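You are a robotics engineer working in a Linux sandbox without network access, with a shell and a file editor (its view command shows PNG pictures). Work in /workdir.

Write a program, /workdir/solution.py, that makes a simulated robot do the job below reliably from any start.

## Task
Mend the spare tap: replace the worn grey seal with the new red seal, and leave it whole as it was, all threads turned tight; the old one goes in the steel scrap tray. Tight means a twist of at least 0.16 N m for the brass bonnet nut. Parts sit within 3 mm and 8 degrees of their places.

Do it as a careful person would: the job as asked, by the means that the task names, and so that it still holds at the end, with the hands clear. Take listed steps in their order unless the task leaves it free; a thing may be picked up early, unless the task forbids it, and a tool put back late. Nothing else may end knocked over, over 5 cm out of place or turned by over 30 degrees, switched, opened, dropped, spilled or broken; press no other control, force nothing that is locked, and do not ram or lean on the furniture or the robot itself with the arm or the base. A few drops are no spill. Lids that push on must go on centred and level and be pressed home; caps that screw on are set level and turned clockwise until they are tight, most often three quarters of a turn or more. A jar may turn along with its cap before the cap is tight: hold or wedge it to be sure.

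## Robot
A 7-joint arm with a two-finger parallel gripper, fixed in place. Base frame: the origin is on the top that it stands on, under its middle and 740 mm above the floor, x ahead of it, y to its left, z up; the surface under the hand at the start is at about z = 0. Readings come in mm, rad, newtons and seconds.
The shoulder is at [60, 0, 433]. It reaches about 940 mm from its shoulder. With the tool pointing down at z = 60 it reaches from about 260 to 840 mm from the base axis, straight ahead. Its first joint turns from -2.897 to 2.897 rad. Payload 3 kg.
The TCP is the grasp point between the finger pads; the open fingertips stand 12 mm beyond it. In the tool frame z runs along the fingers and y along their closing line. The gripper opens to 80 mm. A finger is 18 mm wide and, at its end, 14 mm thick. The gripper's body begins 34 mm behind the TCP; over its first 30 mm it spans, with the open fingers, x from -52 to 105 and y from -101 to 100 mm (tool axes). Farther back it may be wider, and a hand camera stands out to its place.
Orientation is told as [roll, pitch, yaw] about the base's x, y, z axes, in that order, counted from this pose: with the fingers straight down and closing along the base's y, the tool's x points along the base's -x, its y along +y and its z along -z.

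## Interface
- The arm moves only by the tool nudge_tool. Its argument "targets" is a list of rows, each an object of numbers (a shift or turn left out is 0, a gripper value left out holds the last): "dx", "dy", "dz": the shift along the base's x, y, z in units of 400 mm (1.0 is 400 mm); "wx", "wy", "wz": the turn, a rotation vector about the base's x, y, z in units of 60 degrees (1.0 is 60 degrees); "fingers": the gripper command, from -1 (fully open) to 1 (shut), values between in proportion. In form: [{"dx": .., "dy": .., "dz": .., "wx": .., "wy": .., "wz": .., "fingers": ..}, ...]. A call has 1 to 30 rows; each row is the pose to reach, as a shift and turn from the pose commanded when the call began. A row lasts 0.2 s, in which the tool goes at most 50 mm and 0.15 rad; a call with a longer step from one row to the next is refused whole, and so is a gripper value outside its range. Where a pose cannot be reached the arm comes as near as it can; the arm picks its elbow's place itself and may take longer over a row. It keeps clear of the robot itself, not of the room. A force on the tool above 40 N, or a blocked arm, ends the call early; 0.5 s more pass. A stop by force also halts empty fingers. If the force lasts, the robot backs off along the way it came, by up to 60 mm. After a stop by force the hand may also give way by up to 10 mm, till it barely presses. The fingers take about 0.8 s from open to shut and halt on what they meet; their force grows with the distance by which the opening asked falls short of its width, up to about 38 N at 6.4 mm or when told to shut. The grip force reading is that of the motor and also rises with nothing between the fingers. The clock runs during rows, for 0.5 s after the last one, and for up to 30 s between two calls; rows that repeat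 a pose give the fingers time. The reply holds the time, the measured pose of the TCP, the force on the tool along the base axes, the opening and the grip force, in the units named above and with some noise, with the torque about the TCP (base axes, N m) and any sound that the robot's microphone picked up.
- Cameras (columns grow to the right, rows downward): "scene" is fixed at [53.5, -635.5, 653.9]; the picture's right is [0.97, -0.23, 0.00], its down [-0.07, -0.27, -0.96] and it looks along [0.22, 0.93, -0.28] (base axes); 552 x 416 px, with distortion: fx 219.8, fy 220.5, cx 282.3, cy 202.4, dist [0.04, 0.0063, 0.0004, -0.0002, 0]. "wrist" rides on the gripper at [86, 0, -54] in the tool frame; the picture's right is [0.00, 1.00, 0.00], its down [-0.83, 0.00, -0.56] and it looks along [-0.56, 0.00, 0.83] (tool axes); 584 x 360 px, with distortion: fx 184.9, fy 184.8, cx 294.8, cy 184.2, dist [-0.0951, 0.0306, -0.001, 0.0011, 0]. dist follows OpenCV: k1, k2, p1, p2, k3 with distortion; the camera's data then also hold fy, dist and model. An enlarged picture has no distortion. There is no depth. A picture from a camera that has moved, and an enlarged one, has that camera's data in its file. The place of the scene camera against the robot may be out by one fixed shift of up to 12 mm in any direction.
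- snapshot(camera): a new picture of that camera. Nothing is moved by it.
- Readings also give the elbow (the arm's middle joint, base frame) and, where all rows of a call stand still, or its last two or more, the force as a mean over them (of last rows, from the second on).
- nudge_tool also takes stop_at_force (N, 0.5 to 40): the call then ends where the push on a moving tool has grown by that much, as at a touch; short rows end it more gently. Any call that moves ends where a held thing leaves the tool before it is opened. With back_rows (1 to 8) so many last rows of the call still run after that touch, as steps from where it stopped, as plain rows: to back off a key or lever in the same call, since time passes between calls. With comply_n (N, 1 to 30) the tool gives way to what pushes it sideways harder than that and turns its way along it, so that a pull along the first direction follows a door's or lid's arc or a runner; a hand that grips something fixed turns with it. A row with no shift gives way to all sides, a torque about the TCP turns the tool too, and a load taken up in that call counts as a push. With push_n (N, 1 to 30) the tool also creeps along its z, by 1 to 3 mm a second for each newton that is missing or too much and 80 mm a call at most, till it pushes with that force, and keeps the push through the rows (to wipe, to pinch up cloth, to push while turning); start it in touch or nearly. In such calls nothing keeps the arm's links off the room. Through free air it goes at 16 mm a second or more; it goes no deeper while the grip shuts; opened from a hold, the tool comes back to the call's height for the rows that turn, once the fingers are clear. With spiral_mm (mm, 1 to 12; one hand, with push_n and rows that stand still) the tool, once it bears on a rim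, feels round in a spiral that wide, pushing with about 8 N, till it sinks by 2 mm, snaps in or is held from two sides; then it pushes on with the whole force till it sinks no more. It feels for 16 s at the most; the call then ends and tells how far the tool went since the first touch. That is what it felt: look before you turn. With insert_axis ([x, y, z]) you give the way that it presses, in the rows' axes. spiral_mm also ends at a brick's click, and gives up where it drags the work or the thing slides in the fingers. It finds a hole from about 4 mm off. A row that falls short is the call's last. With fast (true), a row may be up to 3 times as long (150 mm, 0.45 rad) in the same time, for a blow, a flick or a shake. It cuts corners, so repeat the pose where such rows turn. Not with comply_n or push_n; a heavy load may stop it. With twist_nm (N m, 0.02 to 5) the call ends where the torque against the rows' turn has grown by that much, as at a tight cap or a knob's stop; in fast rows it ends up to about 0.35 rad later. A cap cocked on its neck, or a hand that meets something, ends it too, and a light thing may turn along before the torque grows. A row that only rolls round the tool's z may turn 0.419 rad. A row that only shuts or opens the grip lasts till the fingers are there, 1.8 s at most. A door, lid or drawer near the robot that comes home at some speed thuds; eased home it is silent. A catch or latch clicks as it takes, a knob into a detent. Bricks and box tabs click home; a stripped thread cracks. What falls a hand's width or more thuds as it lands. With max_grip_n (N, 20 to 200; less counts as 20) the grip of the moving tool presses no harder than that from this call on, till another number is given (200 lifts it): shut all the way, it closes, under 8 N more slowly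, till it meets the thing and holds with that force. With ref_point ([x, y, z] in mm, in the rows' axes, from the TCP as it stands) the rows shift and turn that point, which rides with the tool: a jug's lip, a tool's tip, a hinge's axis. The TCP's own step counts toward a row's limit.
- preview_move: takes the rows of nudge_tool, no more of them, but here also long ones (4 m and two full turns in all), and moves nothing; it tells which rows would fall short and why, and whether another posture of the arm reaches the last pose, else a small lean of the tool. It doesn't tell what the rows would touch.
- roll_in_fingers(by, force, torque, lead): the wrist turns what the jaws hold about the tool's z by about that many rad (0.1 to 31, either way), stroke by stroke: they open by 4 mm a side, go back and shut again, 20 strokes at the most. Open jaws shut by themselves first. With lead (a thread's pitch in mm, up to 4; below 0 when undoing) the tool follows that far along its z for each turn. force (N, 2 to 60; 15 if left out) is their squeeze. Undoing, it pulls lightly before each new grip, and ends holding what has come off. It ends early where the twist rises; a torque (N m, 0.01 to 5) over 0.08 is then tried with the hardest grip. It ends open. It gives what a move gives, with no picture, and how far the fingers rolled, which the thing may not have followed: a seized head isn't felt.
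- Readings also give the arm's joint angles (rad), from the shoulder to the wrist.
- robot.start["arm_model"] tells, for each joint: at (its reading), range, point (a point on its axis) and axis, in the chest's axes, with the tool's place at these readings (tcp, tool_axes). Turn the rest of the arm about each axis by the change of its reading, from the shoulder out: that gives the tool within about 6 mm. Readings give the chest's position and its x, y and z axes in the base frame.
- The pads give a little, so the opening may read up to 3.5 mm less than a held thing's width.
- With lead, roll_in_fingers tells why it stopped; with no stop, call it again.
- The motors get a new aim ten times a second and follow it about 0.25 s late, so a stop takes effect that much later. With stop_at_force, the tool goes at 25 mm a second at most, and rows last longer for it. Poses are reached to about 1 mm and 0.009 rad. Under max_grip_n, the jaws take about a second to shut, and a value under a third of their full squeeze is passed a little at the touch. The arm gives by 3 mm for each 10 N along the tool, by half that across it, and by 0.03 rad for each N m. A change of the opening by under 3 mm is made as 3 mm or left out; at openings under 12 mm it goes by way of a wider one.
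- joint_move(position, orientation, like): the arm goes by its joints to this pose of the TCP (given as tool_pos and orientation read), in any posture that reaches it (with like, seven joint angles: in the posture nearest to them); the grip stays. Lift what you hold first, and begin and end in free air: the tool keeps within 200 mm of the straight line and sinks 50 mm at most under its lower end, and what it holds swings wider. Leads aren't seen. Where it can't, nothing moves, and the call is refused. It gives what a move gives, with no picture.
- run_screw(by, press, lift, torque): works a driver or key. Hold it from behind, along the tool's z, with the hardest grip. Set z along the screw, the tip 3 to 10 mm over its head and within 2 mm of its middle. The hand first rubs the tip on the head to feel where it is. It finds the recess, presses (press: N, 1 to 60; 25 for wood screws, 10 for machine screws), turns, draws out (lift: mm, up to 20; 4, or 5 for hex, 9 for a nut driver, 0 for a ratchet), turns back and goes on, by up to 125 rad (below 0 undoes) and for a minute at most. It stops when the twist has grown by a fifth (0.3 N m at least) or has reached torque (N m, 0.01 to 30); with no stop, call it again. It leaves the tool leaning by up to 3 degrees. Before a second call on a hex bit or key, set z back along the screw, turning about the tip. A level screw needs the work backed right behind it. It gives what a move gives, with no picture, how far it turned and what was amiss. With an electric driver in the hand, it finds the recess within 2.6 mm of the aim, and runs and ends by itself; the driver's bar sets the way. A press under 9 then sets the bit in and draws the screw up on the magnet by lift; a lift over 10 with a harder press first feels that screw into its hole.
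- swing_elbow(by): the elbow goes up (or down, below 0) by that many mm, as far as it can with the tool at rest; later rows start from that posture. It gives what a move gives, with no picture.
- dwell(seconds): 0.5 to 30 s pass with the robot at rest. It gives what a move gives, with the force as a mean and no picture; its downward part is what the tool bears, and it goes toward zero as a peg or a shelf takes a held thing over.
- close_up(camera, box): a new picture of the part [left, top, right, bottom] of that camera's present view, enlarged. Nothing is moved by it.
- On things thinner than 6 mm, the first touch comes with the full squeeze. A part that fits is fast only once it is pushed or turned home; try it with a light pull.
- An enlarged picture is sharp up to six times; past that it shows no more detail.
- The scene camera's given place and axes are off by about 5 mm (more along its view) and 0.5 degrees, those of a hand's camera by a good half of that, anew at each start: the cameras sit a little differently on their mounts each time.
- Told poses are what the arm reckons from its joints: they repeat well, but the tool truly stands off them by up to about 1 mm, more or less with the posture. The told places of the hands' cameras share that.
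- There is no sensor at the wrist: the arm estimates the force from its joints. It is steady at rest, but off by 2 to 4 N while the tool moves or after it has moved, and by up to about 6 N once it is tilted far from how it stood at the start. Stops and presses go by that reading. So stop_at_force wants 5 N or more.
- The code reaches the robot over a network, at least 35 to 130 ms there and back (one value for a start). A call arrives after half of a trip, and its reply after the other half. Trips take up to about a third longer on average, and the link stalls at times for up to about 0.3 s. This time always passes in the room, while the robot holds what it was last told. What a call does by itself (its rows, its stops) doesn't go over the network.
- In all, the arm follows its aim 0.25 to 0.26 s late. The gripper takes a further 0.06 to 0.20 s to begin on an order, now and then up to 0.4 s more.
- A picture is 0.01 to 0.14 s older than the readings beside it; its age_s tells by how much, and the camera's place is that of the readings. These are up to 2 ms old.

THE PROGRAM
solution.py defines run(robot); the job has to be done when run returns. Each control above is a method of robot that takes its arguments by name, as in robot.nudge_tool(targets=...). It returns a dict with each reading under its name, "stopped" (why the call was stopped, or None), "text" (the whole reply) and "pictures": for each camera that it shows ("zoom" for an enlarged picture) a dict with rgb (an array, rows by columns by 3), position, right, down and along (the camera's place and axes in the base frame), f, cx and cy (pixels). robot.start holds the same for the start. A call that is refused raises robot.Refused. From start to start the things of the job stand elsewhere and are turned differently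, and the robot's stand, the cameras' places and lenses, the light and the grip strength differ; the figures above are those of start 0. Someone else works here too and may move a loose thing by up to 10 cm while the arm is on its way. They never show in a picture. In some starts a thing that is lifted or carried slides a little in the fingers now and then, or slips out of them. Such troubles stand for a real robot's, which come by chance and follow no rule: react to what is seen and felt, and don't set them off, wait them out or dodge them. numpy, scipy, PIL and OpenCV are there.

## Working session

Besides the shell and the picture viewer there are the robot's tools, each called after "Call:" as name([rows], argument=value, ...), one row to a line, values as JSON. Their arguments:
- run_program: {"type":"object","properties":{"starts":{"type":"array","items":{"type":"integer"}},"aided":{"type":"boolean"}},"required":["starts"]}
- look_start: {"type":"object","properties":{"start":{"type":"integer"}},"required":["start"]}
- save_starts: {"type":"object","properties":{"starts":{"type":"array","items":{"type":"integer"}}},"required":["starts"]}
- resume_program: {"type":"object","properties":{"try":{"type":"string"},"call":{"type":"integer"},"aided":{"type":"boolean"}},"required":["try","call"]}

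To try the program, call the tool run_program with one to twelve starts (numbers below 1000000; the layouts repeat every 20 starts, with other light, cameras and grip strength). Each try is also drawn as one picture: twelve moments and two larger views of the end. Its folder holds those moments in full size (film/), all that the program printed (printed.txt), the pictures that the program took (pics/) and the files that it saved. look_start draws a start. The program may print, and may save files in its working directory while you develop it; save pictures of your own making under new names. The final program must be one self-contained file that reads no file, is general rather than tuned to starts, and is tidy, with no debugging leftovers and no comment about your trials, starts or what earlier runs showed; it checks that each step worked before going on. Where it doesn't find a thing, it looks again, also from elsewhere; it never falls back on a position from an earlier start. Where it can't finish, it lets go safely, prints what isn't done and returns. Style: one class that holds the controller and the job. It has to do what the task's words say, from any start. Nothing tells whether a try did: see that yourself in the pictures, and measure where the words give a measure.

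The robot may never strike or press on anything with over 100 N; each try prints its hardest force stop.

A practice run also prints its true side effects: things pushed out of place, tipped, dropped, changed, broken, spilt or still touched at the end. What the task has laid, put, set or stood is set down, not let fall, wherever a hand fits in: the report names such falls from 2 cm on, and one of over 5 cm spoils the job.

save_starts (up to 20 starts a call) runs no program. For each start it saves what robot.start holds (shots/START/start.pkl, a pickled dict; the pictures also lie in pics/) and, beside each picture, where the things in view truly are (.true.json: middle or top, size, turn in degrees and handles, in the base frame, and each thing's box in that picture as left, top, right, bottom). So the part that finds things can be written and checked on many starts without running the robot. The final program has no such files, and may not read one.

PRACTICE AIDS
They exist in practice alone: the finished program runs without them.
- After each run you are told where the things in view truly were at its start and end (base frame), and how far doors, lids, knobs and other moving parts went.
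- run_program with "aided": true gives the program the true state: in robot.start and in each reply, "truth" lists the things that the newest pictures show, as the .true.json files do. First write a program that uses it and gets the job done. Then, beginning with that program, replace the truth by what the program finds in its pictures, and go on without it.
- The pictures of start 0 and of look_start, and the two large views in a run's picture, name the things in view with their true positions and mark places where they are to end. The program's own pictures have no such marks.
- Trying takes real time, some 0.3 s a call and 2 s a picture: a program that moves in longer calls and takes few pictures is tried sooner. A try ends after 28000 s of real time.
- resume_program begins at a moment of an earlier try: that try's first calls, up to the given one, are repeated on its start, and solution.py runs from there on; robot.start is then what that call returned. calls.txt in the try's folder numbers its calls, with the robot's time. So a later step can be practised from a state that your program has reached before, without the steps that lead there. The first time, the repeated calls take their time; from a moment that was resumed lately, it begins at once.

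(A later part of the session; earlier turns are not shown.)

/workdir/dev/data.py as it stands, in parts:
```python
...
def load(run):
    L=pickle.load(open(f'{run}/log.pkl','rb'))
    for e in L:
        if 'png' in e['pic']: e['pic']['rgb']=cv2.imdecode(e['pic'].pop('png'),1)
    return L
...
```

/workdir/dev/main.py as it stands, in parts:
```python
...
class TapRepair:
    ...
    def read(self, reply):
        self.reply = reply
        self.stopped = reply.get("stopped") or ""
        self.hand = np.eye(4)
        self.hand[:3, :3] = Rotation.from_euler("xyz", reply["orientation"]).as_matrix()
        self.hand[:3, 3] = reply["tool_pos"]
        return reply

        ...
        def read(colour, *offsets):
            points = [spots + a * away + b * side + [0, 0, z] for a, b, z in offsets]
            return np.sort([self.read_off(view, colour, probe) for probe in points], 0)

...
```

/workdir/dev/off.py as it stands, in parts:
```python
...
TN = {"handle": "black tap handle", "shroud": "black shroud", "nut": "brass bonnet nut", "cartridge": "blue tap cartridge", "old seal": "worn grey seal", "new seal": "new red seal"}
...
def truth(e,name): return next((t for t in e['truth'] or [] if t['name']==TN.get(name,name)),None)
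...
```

```bash
cd /workdir; sed -n 500,897p dev/main.py; sed -n 955,1080p dev/main.py
```

```text
    # ------------------------------------------------------------------ seeing

    def view(self, picture, on_wrist=True):
        """A picture with its camera, whose frame has x to the right, y down and z along the view."""
        camera = frame(picture["position"])
        camera[:3, :3] = np.transpose([picture["right"], picture["down"], picture["along"]])
        return SimpleNamespace(
            rgb=picture["rgb"], camera=self.hand @ self.mount if on_wrist else camera, hand=self.hand,
            focal=np.array([picture["f"], picture.get("fy", picture["f"])], float),
            middle=np.array([picture["cx"], picture["cy"]], float),
            distortion=picture.get("dist"), width=self.reply["width"], maps={})

    @staticmethod
    def moved_to(view, camera):
        return SimpleNamespace(**{**vars(view), "camera": camera})

    def snapshot(self, camera="wrist"):
        return self.view(self.robot.snapshot(camera=camera)["pictures"][camera], camera == "wrist")

    def close_up(self, points):
        """An enlarged picture from the wrist that takes in these points."""
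        size = np.array(self.lens.rgb.shape[1::-1], float)
        pixels = self.project(self.moved_to(self.lens, self.hand @ self.mount), points)
        low, high = np.clip([pixels.min(0), pixels.max(0)], 0, size)
        span = size * np.clip(((high - low) / size).max(), 1 / 6, 1)
        corner = np.clip((low + high - span) / 2, 0, size - span)
        reply = self.robot.close_up(camera="wrist", box=[int(v) for v in (*corner, *(corner + span))])
        return self.view(reply["pictures"]["zoom"])

    @staticmethod
    def scale_at(view, point):
        """Pixels per mm at a point."""
        return view.focal[0] / max(apply(inv(view.camera), point)[2], 20)

    @staticmethod
    def project(view, points):
        local = (np.asarray(points, float) - view.camera[:3, 3]) @ view.camera[:3, :3]
        depth = np.maximum(local[..., 2], 1.0)
        x, y = local[..., 0] / depth, local[..., 1] / depth
        if view.distortion is not None:
            k1, k2, p1, p2, k3 = view.distortion
            square = np.minimum(x * x + y * y, 9)
            radial = 1 + square * (k1 + square * (k2 + square * k3))
            x, y = (x * radial + 2 * p1 * x * y + p2 * (square + 2 * x * x),
                    y * radial + 2 * p2 * x * y + p1 * (square + 2 * y * y))
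        return np.stack([x, y], -1) * view.focal + view.middle

    @staticmethod
    def sample(image, pixels, outside=None):
        pixels = pixels.astype(np.float32)
        border = cv2.BORDER_REPLICATE if outside is None else cv2.BORDER_CONSTANT
        return cv2.remap(image, pixels[..., 0], pixels[..., 1], cv2.INTER_LINEAR,
                         borderMode=border, borderValue=(outside or 0,) * 4)

    @staticmethod
    def likeness(view, colour):
        """A map that is high where the picture has this colour."""
        if colour not in view.maps:
            red, green, blue = cv2.split(cv2.GaussianBlur(view.rgb.astype(np.float32), (0, 0), 1.0))
            total = red + green + blue + 30
            dark = -0.4 * np.log(np.maximum(np.maximum(red, green), blue) + 20)
            yellow = 0.7 * (red + green - 2 * blue) / total
            view.maps.update(black=dark, brass=yellow, grey=dark - 0.6 * yellow, red=(red - green) / total,
                             blue=(blue - red) / total, white=(red - blue) / total)
        return view.maps[colour]

    def read_off(self, view, colour, points):
        """The likeness to a colour where the picture shows these points."""
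        return self.sample(self.likeness(view, colour), self.project(view, points))

    def outline(self, view, pieces, pose, others):
        """For each piece its colour, visible points of its outline and their normals in the picture."""
        for piece in pieces:
            pixels = self.project(view, apply(pose, piece.points))
            ring = ConvexHull(pixels, qhull_options="QJ").vertices
            sides = pixels[np.roll(ring, -1)] - pixels[ring]
            lengths = norm(sides, axis=1) + 1e-9
            run = np.r_[0, np.cumsum(lengths)]
            stations = np.arange(0.5, run[-1], max(4, run[-1] / 200))
            side = np.searchsorted(run, stations) - 1
            share = ((stations - run[side]) / lengths[side])[:, None]
            points = piece.points[ring[side]] * (1 - share) + piece.points[np.roll(ring, -1)[side]] * share
            normals = sides[side][:, ::-1] * [1, -1] / lengths[side, None]
            visible = np.ones(len(points), bool)
            backed = np.zeros(len(points), bool)
            for other, place in [(p, pose) for p in pieces if p is not piece] + others:
                eye = apply(inv(place), view.camera[:3, 3])
                slope = (apply(inv(place) @ pose, points) - eye) @ other.planes[:, :3].T
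                crossing = (0.6 - other.planes[:, 3] - other.planes[:, :3] @ eye) / np.where(slope == 0, 1e-9, slope)
                enters = np.where(slope < 0, crossing, -9).max(1)
                hit = enters < np.where(slope >= 0, crossing, 9).min(1)
                visible &= ~(hit & ((enters < 1) | (other.colour == piece.colour)))
                backed |= hit & (other.colour == "blue")
            if piece.colour == "white":
                visible &= backed
            inside = self.project(view, apply(pose, points))
            visible &= ((inside > 4) & (inside < np.array(view.rgb.shape[1::-1]) - 5)).all(1)
            if visible.any():
                yield piece.colour, points[visible], normals[visible]

    def edges(self, view, pieces, pose, others, reach):
        """Outline points, their normals, the nearest edges of the right colour and how clear these are."""
        steps = np.arange(-reach - 3, reach + 4)
        found = []
        for colour, points, normals in self.outline(view, pieces, pose, others):
            points = apply(pose, points)
            pixels = self.project(view, points)
            profiles = self.sample(self.likeness(view, colour), pixels[:, None] + normals[:, None] * steps[:, None])
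            fall = -gaussian_filter1d(profiles, 1.3, axis=1, order=1)
            merit = np.minimum(fall, 0.04 + 0.1 * fall) * np.exp(-0.5 * (steps / reach) ** 2)
            best = merit[:, 1:-1].argmax(1) + 1
            before, peak, after = (fall[np.arange(len(best)), best + k] for k in (-1, 0, 1))
            offset = steps[best] + np.clip(0.5 * (before - after) / np.minimum(before - 2 * peak + after, -1e-9), -1, 1)
            found.append((points, normals, pixels + normals * offset[:, None], np.clip(peak / 0.01 - 0.5, 0, 1)))
        return [np.concatenate(column) for column in zip(*found)]

    def shape(self, name):
        """A part's pieces; a seal in the hand is squeezed to the width of the opening."""
        spec = PARTS[name]
        if name != self.held or not name.endswith("seal"):
            return spec.pieces
        squeeze = inv(self.grip) @ np.diag([1, min(1, self.reply["width"] / 2 / spec.radius), 1, 1]) @ self.grip
        return [solid(piece.colour, apply(squeeze, piece.points)) for piece in spec.pieces]

    def fit(self, view, name, pose, freedom, reaches=(5, 3, 2, 1.2, 0.8, 0.8)):
        """Moves a part's model onto its edges in a picture.

        freedom lists the shifts (0 to 2) and turns (3 to 5) allowed, along the hand's axes.
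        Gives the pose and the share of the outline that lies on an edge.
        """
        pieces = self.shape(name)
        others = [(piece, self.tap) for piece in TAP_BODY] + [(STAND[0], frame())] + self.gripper_solids(view)
        others += [(piece, place) for other, place in self.places.items()
                   if other != name for piece in PARTS[other].pieces
                   if not self.on_tap(other) or PARTS[other].seat < PARTS[name].seat and other != "cartridge"]
        axes = view.hand[:3, :3] if name == self.held else frame(yaw=yaw_of(view.hand))[:3, :3]
        modes = np.kron(np.diag([1, 1 / 30]), axes.T)[list(freedom)]
        for reach in reaches:
            centre = apply(pose, pieces[0].points.mean(0))
            scale, pivot = self.scale_at(view, centre), view.hand[:3, 3] if name == self.held else centre
            found = self.edges(view, pieces, pose, others, max(2, int(reach * scale)))
            if not found or len(found[0]) < 12:
                return pose, 0.0
            points, normals, targets, clarity = found
            pixels = self.project(view, points)
            misses = ((targets - pixels) * normals).sum(1) / scale
            slopes = np.stack([
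                ((self.project(view, points + 0.1 * (mode[:3] + np.cross(mode[3:], points - pivot))) - pixels)
                 * normals).sum(1) / (0.1 * scale) for mode in modes], 1)
            change = np.zeros(len(modes))
            for spread in (1, 0.6, 0.4, 0.3, 0.25):
                weights = clarity / (1 + ((misses - slopes @ change) / (spread * reach)) ** 2) ** 2
                change = np.linalg.solve((slopes.T * weights) @ slopes + 0.05 * np.eye(len(modes)),
                                         (slopes.T * weights) @ misses)
            motion = change @ modes
            pose = twisted(pose, motion[:3], motion[3:], pivot)
        tolerance = max(0.6, PARTS[name].radius / 24, 1 / scale)
        return pose, float(np.mean((abs(misses - slopes @ change) < tolerance) & (clarity > 0.3)))

    def close_up_of(self, name, pose, margin=8):
        corners = apply(pose, PARTS[name].corners)
        return self.close_up(np.vstack([corners + margin * way for way in (*np.eye(3), *-np.eye(3))]))

    def fit_on_tap(self, view, name, guess):
        """Fits a part on the tap's axis, or askew where that agrees clearly better with the picture."""
        turn = (5,) * PARTS[name].keyed
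        pose, match = self.fit(view, name, guess, (2,) + turn)
        askew = guess
        for freedom in (0, 1, 2) + turn, (0, 1, 2, 3, 4) + turn:
            if match < 0.85:
                askew, better = self.fit(view, name, askew, freedom)
                offset = norm(askew[:2, 3] - self.tap[:2, 3])
                if better > match and offset < (2.5 if name.endswith("seal") else 4.5) and tilt_of(askew) < 0.12:
                    match = better
                elif better > max(match + 0.1, 0.7) and offset < 14:
                    pose, match = askew, better
        return pose, match

    def fit_on_table(self, view, name, guess):
        """Fits a part that rests in a known way; gives its model more play where it has toppled."""
        spec = PARTS[name]
        freedom = (0, 1) + (5,) * (spec.keyed or not self.stands(name))
        pose, match = self.fit(view, name, guess, freedom)
        if name in ("nut", "shroud") and match > 0.4 and self.wrong_way_round(view, name, pose):
            pose = pose @ frame((0, 0, spec.height), pitch=np.pi)
            pose, match = self.fit(view, name, self.settled(name, pose), freedom)
        if match < 0.85 and tilt_of(pose) > 0.25:
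            loose, better = self.fit(view, name, pose, range(6))
            if better > match and abs(self.over_floor(name, loose)) < 5 and norm(turn_between(pose, loose)) < 0.6:
                pose, match = loose, better
        return pose, match

    def wrong_way_round(self, view, name, pose):
        """Whether a cap shows its wide mouth where the pose has its top, or its top where the pose has its mouth."""
        spec, eye = PARTS[name], apply(inv(pose), view.camera[:3, 3])
        z = spec.height * (eye[2] > spec.height / 2)
        if abs(eye[2] - z) < 0.3 * norm(eye - [0, 0, z]):
            return False
        shifts = lattice(range(-4, 5), range(-4, 5), [0])[:, None]

        def darker(inner, outer):
            rings = [self.read_off(view, "black", apply(pose, circle(radius, z, 24) + shifts))
                     for radius in (inner, outer)]
            return np.percentile(rings[0] - rings[1], 30, axis=1).max()

        mouth = darker(spec.radius - 6, spec.radius - 1.2) > 0.12 and darker(4.5, 10.5) < 0.07
        return mouth == (z > 0)

    def measure(self, name, least=0.6):
        """Looks closely at a resting part and puts its place right."""
        guess = self.places[name]
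        view = self.close_up_of(name, guess)
        self.places[name], match = (self.fit_on_tap if self.on_tap(name) else self.fit_on_table)(view, name, guess)
        if match < least:
            raise LookupError(f"the {name} is not where it was")
        if name == "cartridge" and self.stands(name) and not self.on_tap(name):
            self.places[name] = self.rib_to_the_back(view, self.places[name])

    def rib_to_the_back(self, view, pose):
        """The cartridge's pose turned to agree with its white rib, or else so that the rib is on a hidden side."""
        turned = [pose @ frame(yaw=step * np.pi / 16) for step in range(32)]
        contrasts = []
        for pose in turned:
            x, y, _ = apply(inv(pose), view.camera[:3, 3])
            stripes = np.array([[[-13.8 * np.cos(turn), 13.8 * np.sin(turn), z] for z in range(4, 18, 2)]
                                for turn in (0, -0.55, 0.55)])
            rib, *sides = self.read_off(view, "white", apply(pose, stripes)).mean(1)
            contrasts.append(rib - min(sides) if -x > 0.7 * abs(y) else np.nan)
        if np.nanmax(contrasts) > 0.13 and not contrasts[0] > 0.6 * np.nanmax(contrasts):
            return self.fit(view, "cartridge", turned[np.nanargmax(contrasts)], (0, 1, 5))[0]
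        return turned[8 if contrasts[0] < 0.075 else 0]

    @staticmethod
    def look_alike(view, name, first, second):
        """Whether two poses of a part differ only by a little along the line of sight, which a picture cannot tell."""
        before, after = (apply(pose, PARTS[name].corners) - view.camera[:3, 3] for pose in (first, second))
        sideways = norm(np.cross(after, before), axis=1) / norm(before, axis=1)
        return sideways.mean() < 1.2 and norm(after - before, axis=1).mean() < 5.5

    def look_in_hand(self):
        """Measures how the held part sits between the fingers."""
        name, guess = self.held, self.hand @ self.grip
        view = self.close_up_of(name, guess)
        turn = (5,) * (name == "handle")
        pose, match = self.fit(view, name, guess, (0, 1) + turn)
        if match < 0.8 or norm(pose[:3, 3] - guess[:3, 3]) > 1.5:
            slid = self.fit(view, name, guess, (1, 2, 4) + turn, reaches=(9, 5, 3, 2, 1.2, 0.8, 0.8))
            likely = best_of([(pose, match), slid])
            loose = self.fit(view, name, likely[0], (0, 1, 2, 4) + turn)
            telling = loose[1] > likely[1] + 0.05 and not self.look_alike(view, name, likely[0], loose[0])
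            pose, match = (loose if telling else likely)[0], max(loose[1], likely[1])
        if PARTS[name].keyed or tilt_of(self.grip) > 0.5:
            turned, better = self.fit(view, name, pose, range(6) if tilt_of(self.grip) > 0.5 else (0, 1, 5))
            if better > match + 0.04:
< truncated lines 256-268 >
...("stand", STAND, frame()), ("tap", TAP_BODY + [WOODEN_BLOCK], self.tap),
                  ("leaflet", [LEAFLET], self.leaflet), ("tray", [TRAY], self.tray)]
        things += [(name, PARTS[name].pieces, place) for name, place in self.places.items()]
        return [(piece, pose) for name, pieces, pose in things if pose is not None and name not in without
                for piece in pieces]

    @staticmethod
    def gripper_solids(view):
        fingers = [solid("black", [(x, side * (view.width / 2 + y), z) for x in (-9, 9)
                                   for y, z in ((0, -FINGERTIP), (14, -FINGERTIP), (0, 14), (22, 14))])
                   for side in (-1, 1)]
        links = [block("grey", (-14, 14), side * np.array([view.width / 2 + 8, 100]), (12, 34)) for side in (-1, 1)]
        return [(piece, view.hand) for piece in fingers + links + [block("grey", (-22, 22), (-100, 100), (33.5, 50))]]

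    @staticmethod
    def ground(centre, reach, z):
        """A level square grid of points."""
        steps = np.arange(-reach, reach + 1, GRID)
        return lattice(centre[0] + steps, centre[1] + steps, [z]).reshape(len(steps), len(steps), 3)

    def in_sight(self, view, grid, without=()):
        """Which points of a level grid the picture shows with nothing known in front of them."""
        eye, corner = view.camera[:3, 3], grid[0, 0]
        hidden = np.zeros(grid.shape[:2], np.uint8)
        held = [(piece, view.hand @ self.grip) for piece in PARTS[self.held].pieces] if self.held else []
        for piece, pose in self.solids(without) + self.gripper_solids(view) + held:
            rays = apply(pose, piece.points) - eye
            shadow = eye + rays * (corner[2] - eye[2]) / np.minimum(rays[:, 2:], -10)
            cv2.fillConvexPoly(hidden, cv2.convexHull(((shadow - corner)[:, 1::-1] / GRID).astype(np.int32)), 1)
        return self.in_picture(view, grid) & (cv2.dilate(hidden, np.ones((5, 5))) == 0)

    def find_leaflet(self, views):
        """Leans a sheet of the leaflet's size so that it takes in most of the print that the pictures show."""
        across, along = np.meshgrid(np.linspace(-1.7, 1.7, 110), np.linspace(-1.0, 0.25, 42))
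        local = np.c_[across.ravel(), along.ravel(), np.ones(across.size)]
        sights = []
        for view in views:
            eye, ray = view.camera[:3, 3], local @ view.camera[:3, :3].T
            darkness = self.likeness(view, "black")
            marks = cv2.morphologyEx(darkness, cv2.MORPH_TOPHAT, np.ones((15, 15))) > 0.09
            ink = self.sample(cv2.blur(cv2.dilate(marks.astype(np.float32), np.ones((7, 7))), (7, 7)),
                              self.project(view, eye + 100 * ray)[None])[0]
            table = eye - ray * eye[2] / np.minimum(ray[:, 2:], -0.01)
            keep = self.in_picture(view, eye + 100 * ray) & (norm(table - self.tap[:3, 3], axis=1) > 90)
            sights.append((np.tile(eye, (keep.sum(), 1)), ray[keep], ink[keep] - 0.25))
        eyes, rays, inks = map(np.concatenate, zip(*sights))

        def cover(face):
            origin, ray = apply(inv(face), eyes), rays @ face[:3, :3]
            normal = np.array([0, 265, -96])
            x, _, z = (origin - ray * ((origin @ normal) / np.maximum(ray @ normal, 1e-6))[:, None]).T
            on = (z > 0) & (z < 265) & (abs(x) < 600)
            sums = np.convolve(np.bincount((x[on] / 10 + 60).astype(int), inks[on], 120), np.ones(41), "same")
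            return face @ frame((10 * sums.argmax() - 595, 0, 0)), sums.max()

        sheet = lattice(np.linspace(-180, 180, 60), [0], np.linspace(15, 240, 36))
        sheet[:, 1] = 0.362 * sheet[:, 2]
        prints = [cv2.GaussianBlur(darkness, (0, 0), 1.5) - cv2.GaussianBlur(darkness, (0, 0), 7)
                  for darkness in (self.likeness(view, "black") for view in views)]

        def agreement(face):
            points = apply(face, sheet)[None]
            values = np.array([self.sample(image, self.project(view, points)) * self.in_picture(view, points)
                               for view, image in zip(views, prints)])
            return (values.sum(0) ** 2 - (values**2).sum(0)).sum()

        faces = [frame(self.tap[:3, 3], yaw) @ frame((0, distance, 0))
                 for yaw in np.arange(0, 6.28, 0.12) for distance in range(50, 400, 18)]
        face, amount = best_of(map(cover, faces))
        if amount > 80:
            faces = [face @ frame((0, shift, 0), turn)
                     for shift in range(-60, 61, 6) for turn in np.arange(-9, 10) * 0.035]
            self.leaflet = cover(max(faces, key=agreement))[0] @ frame((0, -15, 0))

    def map_table(self, views):
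        """Notes how far each place is from the table's edge and from the leaflet."""
        grid = self.ground(self.tap[:2, 3], 600, 0)
        near = norm(grid - self.tap[:3, 3], axis=-1) < 200
        strange = count = 0
        for view in views:
            seen = self.in_sight(view, grid)
            wood, dark = (self.read_off(view, colour, grid) for colour in ("brass", "black"))
            strange += seen & ((wood > np.median(wood[seen & near]) + 0.085)
                               | (dark > np.median(dark[seen & near]) + 0.3))
            count += seen
        off = cv2.morphologyEx((strange > 0.5 * count).astype(np.uint8), cv2.MORPH_OPEN, np.ones((15, 15)))
        if self.leaflet is not None:
            x, y, _ = np.moveaxis(apply(inv(self.leaflet), grid), -1, 0)
            off[(y > 150) | (y > 0) & (abs(x) < 215)] = 1
        self.table = SimpleNamespace(corner=grid[0, 0], margin=GRID * cv2.distanceTransform(1 - off, cv2.DIST_L2, 5))

    def table_margin(self, points):
        cells = (points - self.table.corner)[..., 1::-1] / GRID
        return self.sample(self.table.margin, np.atleast_3d(cells.T).T, outside=0).reshape(points.shape[:-1])

    def from_above(self, views, grid, colour, operation, size, without):
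        """A filtered likeness on a level grid, as a mean over the pictures that show each point, else NaN."""
        total = count = 0
        for view in views:
            seen = self.in_sight(view, grid, without)
            total += seen * cv2.morphologyEx(self.read_off(view, colour, grid), operation, np.ones((size, size)))
            count += seen
        return np.where(count > 0, total / np.maximum(count, 1), np.nan).astype(np.float32)

    def spot_tray(self, views, centre, reach):
        """The tray's pose from its rim, or None."""
        grid, patch = self.ground(centre, reach, 20), self.ground((0, 0), 90, 0)
        edges = self.from_above(views, grid, "black", cv2.MORPH_GRADIENT, 3, ["tray"])
        edges = np.nan_to_num(np.minimum(edges / 0.15, 1), nan=0.2)
        on_table = self.table_margin(grid) > 40
        best = 0.25, None
        for yaw in np.arange(0, np.pi, 0.1):
            outside = (abs(apply(frame(yaw=-yaw), patch))[..., :2] - [55, 45]).max(-1)
            rim, clear = (outside > -7) & (outside < 0), (outside > 10) & (outside < 22) | (outside < -24)
            match = on_table * cv2.filter2D(edges, -1, rim / rim.sum() - clear / clear.sum())
            if match.max() > best[0]:
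                best = match.max(), frame([*grid.reshape(-1, 3)[match.argmax(), :2], 0], yaw)
        return best[1]

    def spot_colour(self, name, views, centre, reach):
        """Up to three places where the pictures show an unexplained patch of a part's colour, the clearest first."""
        spec = PARTS[name]
        grid = self.ground(centre, reach, min(spec.height / 2, 15))
        patches = self.from_above(views, grid, spec.colour, cv2.MORPH_TOPHAT, int(spec.radius + 5), [name, "tray"])
        patches = cv2.GaussianBlur(np.nan_to_num(patches), (0, 0), 0.5 * spec.radius / GRID)
        patches *= self.table_margin(grid) > 5
        spots = []
        while len(spots) < 3 and patches.max() > 0.04:
            spots.append(grid.reshape(-1, 3)[patches.argmax()])
            patches[norm(grid - spots[-1], axis=-1) < 50] = 0
        return spots

    def tap_evidence(self, view, spots):
        """For each spot, how much the picture shows a black column of the tap's size on a wooden block there."""
        away = spots - view.camera[:3, 3] * [1, 1, 0]
        away /= norm(away, axis=-1, keepdims=True) + 1e-6
        side = np.cross(away, [0, 0, 1])

        def read(colour, *offsets):
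            points = [spots + a * away + b * side + [0, 0, z] for a, b, z in offsets]
            return np.sort([self.read_off(view, colour, probe) for probe in points], 0)

        column = read("black", (-14, 0, 35), (0, -13, 70), (0, 13, 70), (0, -13, 130), (0, 13, 130), (0, 0, 166))
        around = read("black", (0, -43, 75), (0, 43, 75), (0, -43, 135), (0, 43, 135), (35, 0, 195), (-55, 0, 10))
        wood = read("brass", *[(36 * np.cos(a), 36 * np.sin(a), 20) for a in np.linspace(1.4, 4.9, 7)])[-3]
        table = read("brass", *[(105 * np.cos(a), 105 * np.sin(a), 0) for a in np.linspace(1.4, 4.9, 7)])[3]
        evidence = np.clip((column[:2].mean(0) - around[-3:].mean(0)) / 0.25, -0.4, 1)
        evidence += np.clip((wood - table) / 0.08, 0, 1) * np.clip(evidence, 0, 1)
        return evidence * self.in_picture(view, spots) * self.in_picture(view, spots + [0, 0, 170])

    def find_dots(self, view, centre, leeway):
        """Pixels of the blue and the red dot on the handle, or None."""
        red, green, blue = cv2.split(cv2.GaussianBlur(view.rgb.astype(np.float32), (0, 0), 1.0))
        scale = self.scale_at(view, centre)
        radius = 2.2 * scale
        rows, columns = np.indices(red.shape)
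        around = self.project(view, centre)
        dots = []
        for tint in (blue - red, red - green):
            near = np.hypot(columns - around[0], rows - around[1]) < leeway * scale
            tint = np.maximum(tint, np.median(tint[near]))
            blobs = cv2.GaussianBlur(tint, (0, 0), 0.6 * radius) - cv2.GaussianBlur(tint, (0, 0), 1.8 * radius)
            row, column = np.unravel_index((blobs * near).argmax(), blobs.shape)
            distance = np.hypot(columns - column, rows - row) / radius
            ground = np.median(tint[(distance > 1.5) & (distance < 2.2)])
            contrast = np.median(tint[distance < 0.4]) - ground
            if contrast < 6:
                return None
            weights = (np.clip((tint - ground) / contrast, 0.25, 0.75) - 0.25) * (distance < 1.5)
            dots.append([(weights * columns).sum() / weights.sum(), (weights * rows).sum() / weights.sum()])
            around, leeway = dots[0], 13
        return np.array(dots)

    def calibrate(self, sightings):
        """Finds the tap's pose and the error of the camera's mount from the dots as seen from all sides.

        Sightings that disagree with the rest are left out; False if too few agree.
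        """
        def misses(x, chosen):
            dots = apply(frame([x[6], x[7], 0], x[8]), DOTS)
            mount = twisted(self.mount, x[:3], x[3:6] / 200)
            rows = [x[:6] * [0.02, 0.02, 0.02, 0.06, 0.06, 0.06]]
            for view, pixels in chosen:
                view = self.moved_to(view, view.hand @ mount)
                rows.append((self.project(view, dots) - pixels).ravel() / self.scale_at(view, dots[0]))
            return np.concatenate(rows)

        starts = [np.r_[np.zeros(6), self.tap[:2, 3], yaw] for yaw in (0, 2.1, 4.2)]
        for count in range(len(sightings), 5, -1):
            fits = [least_squares(misses, x, loss="soft_l1", f_scale=0.3, args=[chosen])
                    for chosen in combinations(sightings, count) for x in starts]
            best = min(fits, key=lambda result: result.cost)
            if abs(best.fun).max() < 1.5:
                self.mount = twisted(self.mount, best.x[:3], best.x[3:6] / 200)
                self.tap = frame([best.x[6], best.x[7], 0], best.x[8])
                return True
        return False

    # ----------------------------------------------------------------- the job

    def look_round(self, centre, count):
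        """Pictures from high over a place, towards several sides."""
        azimuth, distance = self.bearing(centre)
        azimuth = min(azimuth, MAST)
        lookout = self.at_bearing(azimuth, np.clip(distance, 330, 680), LOOKOUT)
        first = np.copysign(np.pi - np.pi / count, self.wrist_swing(self.aim[:3, 3], yaw_of(self.aim)))
        for swing in np.linspace(first, -first, count):
            self.travel(self.upright(lookout, azimuth - swing - WRIST_MIDDLE))
            yield self.snapshot()

    def find_tap(self):
        """Goes over the likeliest place of the tap till the dots of its handle show; gives its centre."""
        grid = self.ground(SHOULDER, 750, 0)
        reach = norm(grid[..., :2] - SHOULDER[:2], axis=-1)
        views = [self.view(self.robot.start["pictures"]["scene"], on_wrist=False), self.lens]
        evidence = -9.0 * ((reach < 250) | (reach > 750))
        for attempt in range(10):
            evidence += sum(self.tap_evidence(view, grid) for view in views)
            spot = grid.reshape(-1, 3)[cv2.GaussianBlur(evidence, (0, 0), 2).argmax()]
            if evidence.max() < 0.8:
                views = list(self.look_round(apply(frame(SHOULDER, 1.1 * (attempt % 3 - 1)), [450, 0, 0]), 3))
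            elif attempt == 0 or norm(spot[:2] - self.hand[:2, 3]) > 40:
                views = [next(self.look_round(spot, 4))]
            else:
                top = spot + [0, 0, DOTS[0, 2]]
                view = self.close_up(top + circle(45, 0))
                dots = self.find_dots(view, top, 40)
                if dots is not None:
                    ray = view.camera[:3, :3] @ [*(dots.mean(0) - view.middle) / view.focal, 1]
                    return (view.camera[:3, 3] + ray * (top[2] - view.camera[2, 3]) / ray[2])[:2]
                evidence[norm(grid - spot, axis=-1) < 30] -= 3
                views = list(self.look_round(spot, 3))
        raise RuntimeError("the tap was not found")

    def measure_tap(self):
        """Finds the tap and looks at it from all sides; gives the pictures taken from high over it."""
        def sight_dots():
            view = self.close_up(top + circle(25, 0))
            dots = self.find_dots(view, top, 18)
            if dots is not None:
                sightings.append((view, dots))

        for lowest in 205, 220, 235:
            top, views, sightings = np.r_[self.find_tap(), DOTS[0, 2]], [], []
            for view in self.look_round(top, 4):
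                views.append(view)
                sight_dots()
            self.tap = frame([*top[:2], 0])
            self.find_leaflet(views)
            for higher, view in zip((50, 0, 50, 0), views[::-1]):
                self.jump(self.upright([*top[:2], lowest + higher], yaw_of(view.hand)))
                sight_dots()
            if self.calibrate(sightings):
                return [self.moved_to(view, view.hand @ self.mount) for view in views]
        raise RuntimeError("the tap could not be measured")

    def survey(self):
```

```bash
cd /workdir; awk 'length>120{print FILENAME": "FNR}' dev/main.py; cat > /tmp/lint.py <<'E'
import ast,re,sys
src=open('/workdir/dev/main.py').read(); t=ast.parse(src)
names=[n.name for n in ast.walk(t) if isinstance(n,ast.FunctionDef)]
for n in t.body:
    if isinstance(n,ast.Assign): names+=[x.id for x in n.targets]
    if isinstance(n,(ast.Import,ast.ImportFrom)): names+=[(a.asname or a.name) for a in n.names]
for n in set(names):
    if len(re.findall(r'\b'+n+r'\b',src))<2: print('unused',n)
for f in ast.walk(t):
    if isinstance(f,ast.FunctionDef):
        st={n.id for n in ast.walk(f) if isinstance(n,ast.Name) and isinstance(n.ctx,ast.Store)}|{a.arg for a in f.args.args}
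        ld={n.id for n in ast.walk(f) if isinstance(n,ast.Name) and isinstance(n.ctx,ast.Load)}
        if st-ld-{'_','self'}: print(f.name, st-ld-{'_'})
print([n.name for n in ast.walk(t) if isinstance(n,ast.ClassDef)], re.findall(r'open\(|truth|pickle|imwrite',src))
E
python3 /tmp/lint.py
```

```text
unused __init__
['TapRepair'] []
```

```bash
cd /workdir; cp dev/main.py solution.py; python3 -c "import ast;ast.parse(open('solution.py').read())"; wc -l solution.py
```

```text
1612 solution.py
```

Call:
run_program(starts=[309,310,311,312,313,314,315,316,317,318,319,320], aided=false)

```text
start 309: the program ran to its end; ended at 654 s after 319 calls; force stops 0; side effects: none; picture: runs/069_start309/film.png
truly, at the start (base frame, mm): new red seal middle [352.0, -221.0, 5.0], turned 173.0 degrees; black tap handle middle [499.0, -250.0, 163.0], turned -115.0 degrees; black shroud middle [470.0, -237.0, 109.0], turned -115.0 degrees; scrap top [402.0, -92.0, 4.0], turned -30.0 degrees; leaflet middle [599.0, -19.0, 133.0], turned -50.0 degrees; steel scrap tray middle [402.0, -92.0, 11.0], turned -30.0 degrees
truly, at the end (base frame, mm): black tap handle middle [498.0, -250.0, 165.0], turned -115.0 degrees; black shroud middle [470.0, -237.0, 109.0], turned -115.0 degrees; worn grey seal middle [402.0, -94.0, 9.0], turned -17.0 degrees; scrap top [402.0, -92.0, 4.0], turned -30.0 degrees; leaflet middle [599.0, -19.0, 133.0], turned -50.0 degrees; steel scrap tray middle [402.0, -92.0, 11.0], turned -30.0 degrees
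The tap is mended.

start 310: the program ran to its end; ended at 647 s after 327 calls; force stops 0; side effects: none; picture: runs/069_start310/film.png
truly, at the start (base frame, mm): new red seal middle [212.0, -372.0, 5.0], turned 148.0 degrees; black tap handle middle [126.0, -430.0, 163.0], turned -160.0 degrees; black shroud middle [115.0, -400.0, 109.0], turned -160.0 degrees; scrap top [80.0, -261.0, 4.0], turned -19.0 degrees; steel scrap tray middle [80.0, -261.0, 11.0], turned -19.0 degrees
truly, at the end (base frame, mm): black tap handle middle [126.0, -429.0, 165.0], turned -160.0 degrees; black shroud middle [115.0, -400.0, 109.0], turned -160.0 degrees; worn grey seal middle [76.0, -260.0, 9.0], turned -140.0 degrees; scrap top [80.0, -261.0, 4.0], turned -19.0 degrees; steel scrap tray middle [80.0, -261.0, 11.0], turned -19.0 degrees; leaflet middle [413.0, -203.0, 133.0], turned -78.0 degrees
The tap is mended.

start 311: the program ran to its end; ended at 718 s after 320 calls; force stops 0; side effects: none; picture: runs/069_start311/film.png
truly, at the start (base frame, mm): new red seal middle [322.0, 545.0, 5.0], turned 133.0 degrees; black tap handle middle [280.0, 385.0, 163.0], turned 155.0 degrees; black shroud middle [293.0, 414.0, 109.0], turned 155.0 degrees; scrap top [470.0, 605.0, 4.0], turned -135.0 degrees
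truly, at the end (base frame, mm): black tap handle middle [280.0, 386.0, 165.0], turned 155.0 degrees; black shroud middle [293.0, 414.0, 109.0], turned 155.0 degrees; worn grey seal middle [471.0, 606.0, 9.0], turned 175.0 degrees; scrap top [470.0, 605.0, 4.0], turned -135.0 degrees; steel scrap tray middle [470.0, 605.0, 11.0], turned -135.0 degrees; leaflet middle [617.0, 329.0, 133.0], turned -144.0 degrees
The tap is mended.

start 312: the program ran to its end; ended at 664 s after 331 calls; force stops 0; side effects: none; picture: runs/069_start312/film.png
truly, at the start (base frame, mm): new red seal middle [594.0, 205.0, 5.0], turned 140.0 degrees; black tap handle middle [492.0, 102.0, 163.0], turned 155.0 degrees; black shroud middle [506.0, 131.0, 109.0], turned 155.0 degrees; scrap top [682.0, 322.0, 4.0], turned -135.0 degrees
truly, at the end (base frame, mm): black tap handle middle [493.0, 102.0, 165.0], turned 155.0 degrees; black shroud middle [506.0, 131.0, 109.0], turned 155.0 degrees; worn grey seal middle [683.0, 323.0, 9.0], turned 167.0 degrees; scrap top [682.0, 322.0, 4.0], turned -135.0 degrees; leaflet middle [799.0, -1.0, 133.0], turned -138.0 degrees; steel scrap tray middle [682.0, 322.0, 11.0], turned -135.0 degrees
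The tap is mended.

start 313: the program ran to its end; ended at 803 s after 397 calls; force stops 1, the hardest at 40 N; side effects: none; picture: runs/069_start313/film.png
truly, at the start (base frame, mm): new red seal middle [527.0, 228.0, 5.0], turned -74.0 degrees; black tap handle middle [521.0, 124.0, 163.0], turned 110.0 degrees; black shroud middle [550.0, 135.0, 109.0], turned 110.0 degrees; scrap top [711.0, 77.0, 4.0], turned -64.0 degrees; leaflet middle [598.0, -190.0, 133.0], turned -175.0 degrees; steel scrap tray middle [711.0, 77.0, 11.0], turned -64.0 degrees
truly, at the end (base frame, mm): black tap handle middle [521.0, 124.0, 165.0], turned 110.0 degrees; black shroud middle [550.0, 135.0, 109.0], turned 110.0 degrees; worn grey seal middle [712.0, 77.0, 9.0], turned 127.0 degrees; scrap top [711.0, 77.0, 4.0], turned -64.0 degrees; steel scrap tray middle [711.0, 77.0, 11.0], turned -64.0 degrees; leaflet middle [598.0, -190.0, 133.0], turned -175.0 degrees
Trying again: the nut slipped.
Trying again: the handle slipped.
The tap is mended.

start 314: the program ran to its end; ended at 778 s after 375 calls; force stops 0; side effects: none; picture: runs/069_start314/film.png
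truly, at the start (base frame, mm): new red seal middle [0.0, -454.0, 5.0], turned 160.0 degrees; black tap handle middle [176.0, -530.0, 163.0], turned -160.0 degrees; black shroud middle [165.0, -500.0, 109.0], turned -160.0 degrees; scrap top [155.0, -240.0, 4.0], turned -90.0 degrees
truly, at the end (base frame, mm): black tap handle middle [177.0, -529.0, 165.0], turned -158.0 degrees; black shroud middle [165.0, -500.0, 109.0], turned -160.0 degrees; leaflet middle [438.0, -353.0, 133.0], turned -100.0 degrees
Trying again: the handle is not where it was.
Trying again: the new seal slipped.
Trying again: the nut is not where it was.
The tap is mended.

start 315: the program ran to its end; ended at 758 s after 378 calls; force stops 0; side effects: none; picture: runs/069_start315/film.png
truly, at the start (base frame, mm): new red seal middle [165.0, 584.0, 5.0], turned -57.0 degrees; black tap handle middle [126.0, 470.0, 163.0], turned -160.0 degrees; black shroud middle [115.0, 500.0, 109.0], turned -160.0 degrees; scrap top [105.0, 760.0, 4.0], turned -90.0 degrees
truly, at the end (base frame, mm): black tap handle middle [126.0, 471.0, 165.0], turned -160.0 degrees; black shroud middle [115.0, 500.0, 109.0], turned -159.0 degrees; worn grey seal middle [103.0, 761.0, 9.0], turned -166.0 degrees; scrap top [105.0, 760.0, 4.0], turned -90.0 degrees; steel scrap tray middle [105.0, 760.0, 11.0], turned -90.0 degrees; leaflet middle [433.0, 688.0, 133.0], turned -97.0 degrees
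Trying again: the shroud clings to a finger.
The tap is mended.

start 316: the program ran to its end; ended at 687 s after 325 calls; force stops 0; side effects: none; picture: runs/069_start316/film.png
truly, at the start (base frame, mm): new red seal middle [329.0, 532.0, 5.0], turned -102.0 degrees; black tap handle middle [280.0, 385.0, 163.0], turned 155.0 degrees; black shroud middle [293.0, 414.0, 109.0], turned 155.0 degrees; scrap top [470.0, 605.0, 4.0], turned -135.0 degrees
truly, at the end (base frame, mm): black tap handle middle [280.0, 386.0, 165.0], turned 155.0 degrees; black shroud middle [293.0, 414.0, 109.0], turned 155.0 degrees; worn grey seal middle [471.0, 606.0, 9.0], turned 157.0 degrees; scrap top [470.0, 605.0, 4.0], turned -135.0 degrees; leaflet middle [483.0, 196.0, 133.0], turned -152.0 degrees; steel scrap tray middle [470.0, 605.0, 11.0], turned -135.0 degrees
The tap is mended.

start 317: the program ran to its end; ended at 646 s after 323 calls; force stops 0; side effects: none; picture: runs/069_start317/film.png
truly, at the start (base frame, mm): new red seal middle [453.0, -125.0, 5.0], turned -110.0 degrees; black tap handle middle [499.0, -250.0, 163.0], turned -115.0 degrees; black shroud middle [470.0, -237.0, 109.0], turned -115.0 degrees; scrap top [279.0, -60.0, 4.0], turned -45.0 degrees; leaflet middle [643.0, 52.0, 133.0], turned -49.0 degrees
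truly, at the end (base frame, mm): black tap handle middle [499.0, -250.0, 165.0], turned -115.0 degrees; black shroud middle [470.0, -237.0, 109.0], turned -115.0 degrees; worn grey seal middle [280.0, -60.0, 9.0], turned -112.0 degrees; scrap top [279.0, -60.0, 4.0], turned -45.0 degrees; steel scrap tray middle [279.0, -60.0, 11.0], turned -45.0 degrees; leaflet middle [643.0, 52.0, 133.0], turned -49.0 degrees
The tap is mended.

start 318: the program ran to its end; ended at 774 s after 346 calls; force stops 0; side effects: none; picture: runs/069_start318/film.png
truly, at the start (base frame, mm): new red seal middle [169.0, -498.0, 5.0], turned -3.0 degrees; black tap handle middle [76.0, -530.0, 163.0], turned -160.0 degrees; black shroud middle [65.0, -500.0, 109.0], turned -160.0 degrees; scrap top [103.0, -324.0, 4.0], turned -177.0 degrees; leaflet middle [353.0, -400.0, 133.0], turned -91.0 degrees; steel scrap tray middle [103.0, -324.0, 11.0], turned -177.0 degrees
truly, at the end (base frame, mm): black tap handle middle [76.0, -529.0, 165.0], turned -160.0 degrees; black shroud middle [65.0, -500.0, 109.0], turned -160.0 degrees; worn grey seal middle [104.0, -326.0, 9.0], turned -157.0 degrees; scrap top [103.0, -324.0, 4.0], turned -177.0 degrees; steel scrap tray middle [103.0, -324.0, 11.0], turned -177.0 degrees; leaflet middle [353.0, -400.0, 133.0], turned -91.0 degrees
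The tap is mended.

start 319: the program ran to its end; ended at 684 s after 332 calls; force stops 0; side effects: none; picture: runs/069_start319/film.png
truly, at the start (base frame, mm): new red seal middle [111.0, -392.0, 5.0], turned 111.0 degrees; black tap handle middle [176.0, -580.0, 163.0], turned -160.0 degrees; black shroud middle [165.0, -550.0, 109.0], turned -160.0 degrees; scrap top [155.0, -290.0, 4.0], turned -90.0 degrees
truly, at the end (base frame, mm): black tap handle middle [175.0, -579.0, 165.0], turned -160.0 degrees; black shroud middle [165.0, -550.0, 109.0], turned -160.0 degrees; leaflet middle [476.0, -495.0, 133.0], turned -87.0 degrees; steel scrap tray middle [155.0, -290.0, 11.0], turned -90.0 degrees
The tap is mended.

start 320: the program ran to its end; ended at 684 s after 330 calls; force stops 0; side effects: none; picture: runs/069_start320/film.png
truly, at the start (base frame, mm): new red seal middle [391.0, 67.0, 5.0], turned 91.0 degrees; black tap handle middle [579.0, 76.0, 163.0], turned -70.0 degrees; black shroud middle [550.0, 65.0, 109.0], turned -70.0 degrees; scrap top [517.0, -45.0, 4.0], turned 71.0 degrees; leaflet middle [442.0, 249.0, 133.0], turned 0.0 degrees; steel scrap tray middle [517.0, -45.0, 11.0], turned 71.0 degrees
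truly, at the end (base frame, mm): black tap handle middle [579.0, 76.0, 164.0], turned -70.0 degrees; black shroud middle [550.0, 65.0, 109.0], turned -70.0 degrees; worn grey seal middle [517.0, -46.0, 9.0], turned -15.0 degrees; scrap top [517.0, -45.0, 4.0], turned 71.0 degrees; leaflet middle [442.0, 249.0, 133.0], turned 0.0 degrees; steel scrap tray middle [517.0, -45.0, 11.0], turned 71.0 degrees
The tap is mended.
```

```bash
cd /workdir; cat > /tmp/a.py <<'E'
from off import *
import pickle,glob
for run in ['067_start%d'%s for s in (219,220,221,222,223,224)]:
    L=pickle.load(open(f'/workdir/runs/{run}/log.pkl','rb'))
    out={}
    for e in L:
        for n in TN:
            t=truth(e,n)
            if t and t['centre'][2]>80:
                v=(t['centre'][2],t['tilt'],t['size'][2] if 'size' in t else None)
                if not out.get(n) or out[n][-1]!=v: out.setdefault(n,[]).append(v)
    print(run)
    for n,v in out.items(): print('  ',n,v[0],'...',v[-2:])
print(truth(L[0],'handle'))
E
./p /tmp/a.py; ls runs/069_start314 runs/069_start314/film; tail -5 runs/069_start314/calls.txt
```

```text
067_start219
   handle (163.0, 4, 24.0) ... [(191.0, 0, 24.0), (164.0, 1, 24.0)]
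   shroud (109.0, 0, 83.0) ... [(219.0, 0, 83.0), (109.0, 0, 83.0)]
   cartridge (134.0, 0, 66.0) ... [(157.0, 0, 66.0), (134.0, 0, 66.0)]
   nut (110.0, 0, 62.0) ... [(209.0, 0, 62.0), (110.0, 0, 62.0)]
   old seal (97.0, 0, 9.0) ... [(128.0, 0, 9.0), (131.0, 3, 9.0)]
   new seal (127.0, 0, 9.0) ... [(113.0, 0, 9.0), (97.0, 0, 9.0)]
067_start220
   handle (163.0, 4, 24.0) ... [(190.0, 0, 24.0), (165.0, 0, 24.0)]
   shroud (109.0, 0, 83.0) ... [(224.0, 0, 83.0), (109.0, 0, 83.0)]
   cartridge (134.0, 0, 66.0) ... [(156.0, 0, 66.0), (134.0, 0, 66.0)]
   nut (110.0, 0, 62.0) ... [(210.0, 0, 62.0), (110.0, 0, 62.0)]
   old seal (97.0, 0, 9.0) ... [(127.0, 0, 9.0), (132.0, 0, 9.0)]
   new seal (128.0, 0, 9.0) ... [(98.0, 0, 9.0), (97.0, 0, 9.0)]
067_start221
   handle (163.0, 4, 24.0) ... [(190.0, 0, 24.0), (165.0, 0, 24.0)]
   shroud (109.0, 0, 83.0) ... [(220.0, 0, 83.0), (109.0, 0, 83.0)]
   cartridge (134.0, 0, 66.0) ... [(156.0, 0, 66.0), (134.0, 0, 66.0)]
   nut (110.0, 0, 62.0) ... [(209.0, 0, 62.0), (110.0, 0, 62.0)]
   old seal (97.0, 0, 9.0) ... [(127.0, 0, 9.0), (132.0, 0, 9.0)]
   new seal (128.0, 0, 9.0) ... [(113.0, 0, 9.0), (97.0, 0, 9.0)]
067_start222
   handle (163.0, 4, 24.0) ... [(191.0, 0, 24.0), (165.0, 0, 24.0)]
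   shroud (109.0, 0, 83.0) ... [(220.0, 0, 83.0), (109.0, 0, 83.0)]
   cartridge (134.0, 0, 66.0) ... [(156.0, 0, 66.0), (134.0, 0, 66.0)]
   nut (110.0, 0, 62.0) ... [(209.0, 0, 62.0), (110.0, 0, 62.0)]
   old seal (97.0, 0, 9.0) ... [(128.0, 0, 9.0), (132.0, 5, 9.0)]
   new seal (127.0, 0, 9.0) ... [(98.0, 0, 9.0), (97.0, 0, 9.0)]
067_start223
   handle (163.0, 4, 24.0) ... [(190.0, 0, 24.0), (165.0, 1, 24.0)]
   shroud (109.0, 0, 83.0) ... [(219.0, 0, 83.0), (109.0, 0, 83.0)]
   cartridge (134.0, 0, 66.0) ... [(157.0, 0, 66.0), (134.0, 0, 66.0)]
   nut (110.0, 0, 62.0) ... [(210.0, 0, 62.0), (110.0, 0, 62.0)]
   old seal (97.0, 0, 9.0) ... [(128.0, 0, 9.0), (132.0, 0, 9.0)]
   new seal (128.0, 0, 9.0) ... [(98.0, 0, 9.0), (97.0, 0, 9.0)]
067_start224
   handle (163.0, 4, 24.0) ... [(190.0, 0, 24.0), (165.0, 0, 24.0)]
   shroud (109.0, 0, 83.0) ... [(219.0, 0, 83.0), (109.0, 0, 83.0)]
   cartridge (134.0, 0, 66.0) ... [(156.0, 0, 66.0), (134.0, 0, 66.0)]
   nut (110.0, 0, 62.0) ... [(210.0, 0, 62.0), (110.0, 0, 62.0)]
   old seal (97.0, 0, 9.0) ... [(130.0, 0, 9.0), (132.0, 0, 9.0)]
   new seal (127.0, 0, 9.0) ... [(98.0, 0, 9.0), (97.0, 0, 9.0)]
{'name': 'black tap handle', 'centre': [176.0, -530.0, 163.0], 'size': [36.0, 98.0, 24.0], 'yaw': -160.0, 'tilt': 4, 'foot_top_z': [147.0, 178.0]}
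runs/069_start314:
calls.txt
film
film.png
pics
printed.txt
solution.py

runs/069_start314/film:
00_0s.png
01_23s.png
02_48s.png
03_81s.png
04_110s.png
05_167s.png
06_259s.png
07_323s.png
08_400s.png
09_521s.png
10_643s.png
11_778s.png
371 773.7 s nudge_tool
372 774.6 s joint_move
373 774.7 s close_up
374 776.0 s nudge_tool
375 777.8 s nudge_tool
```

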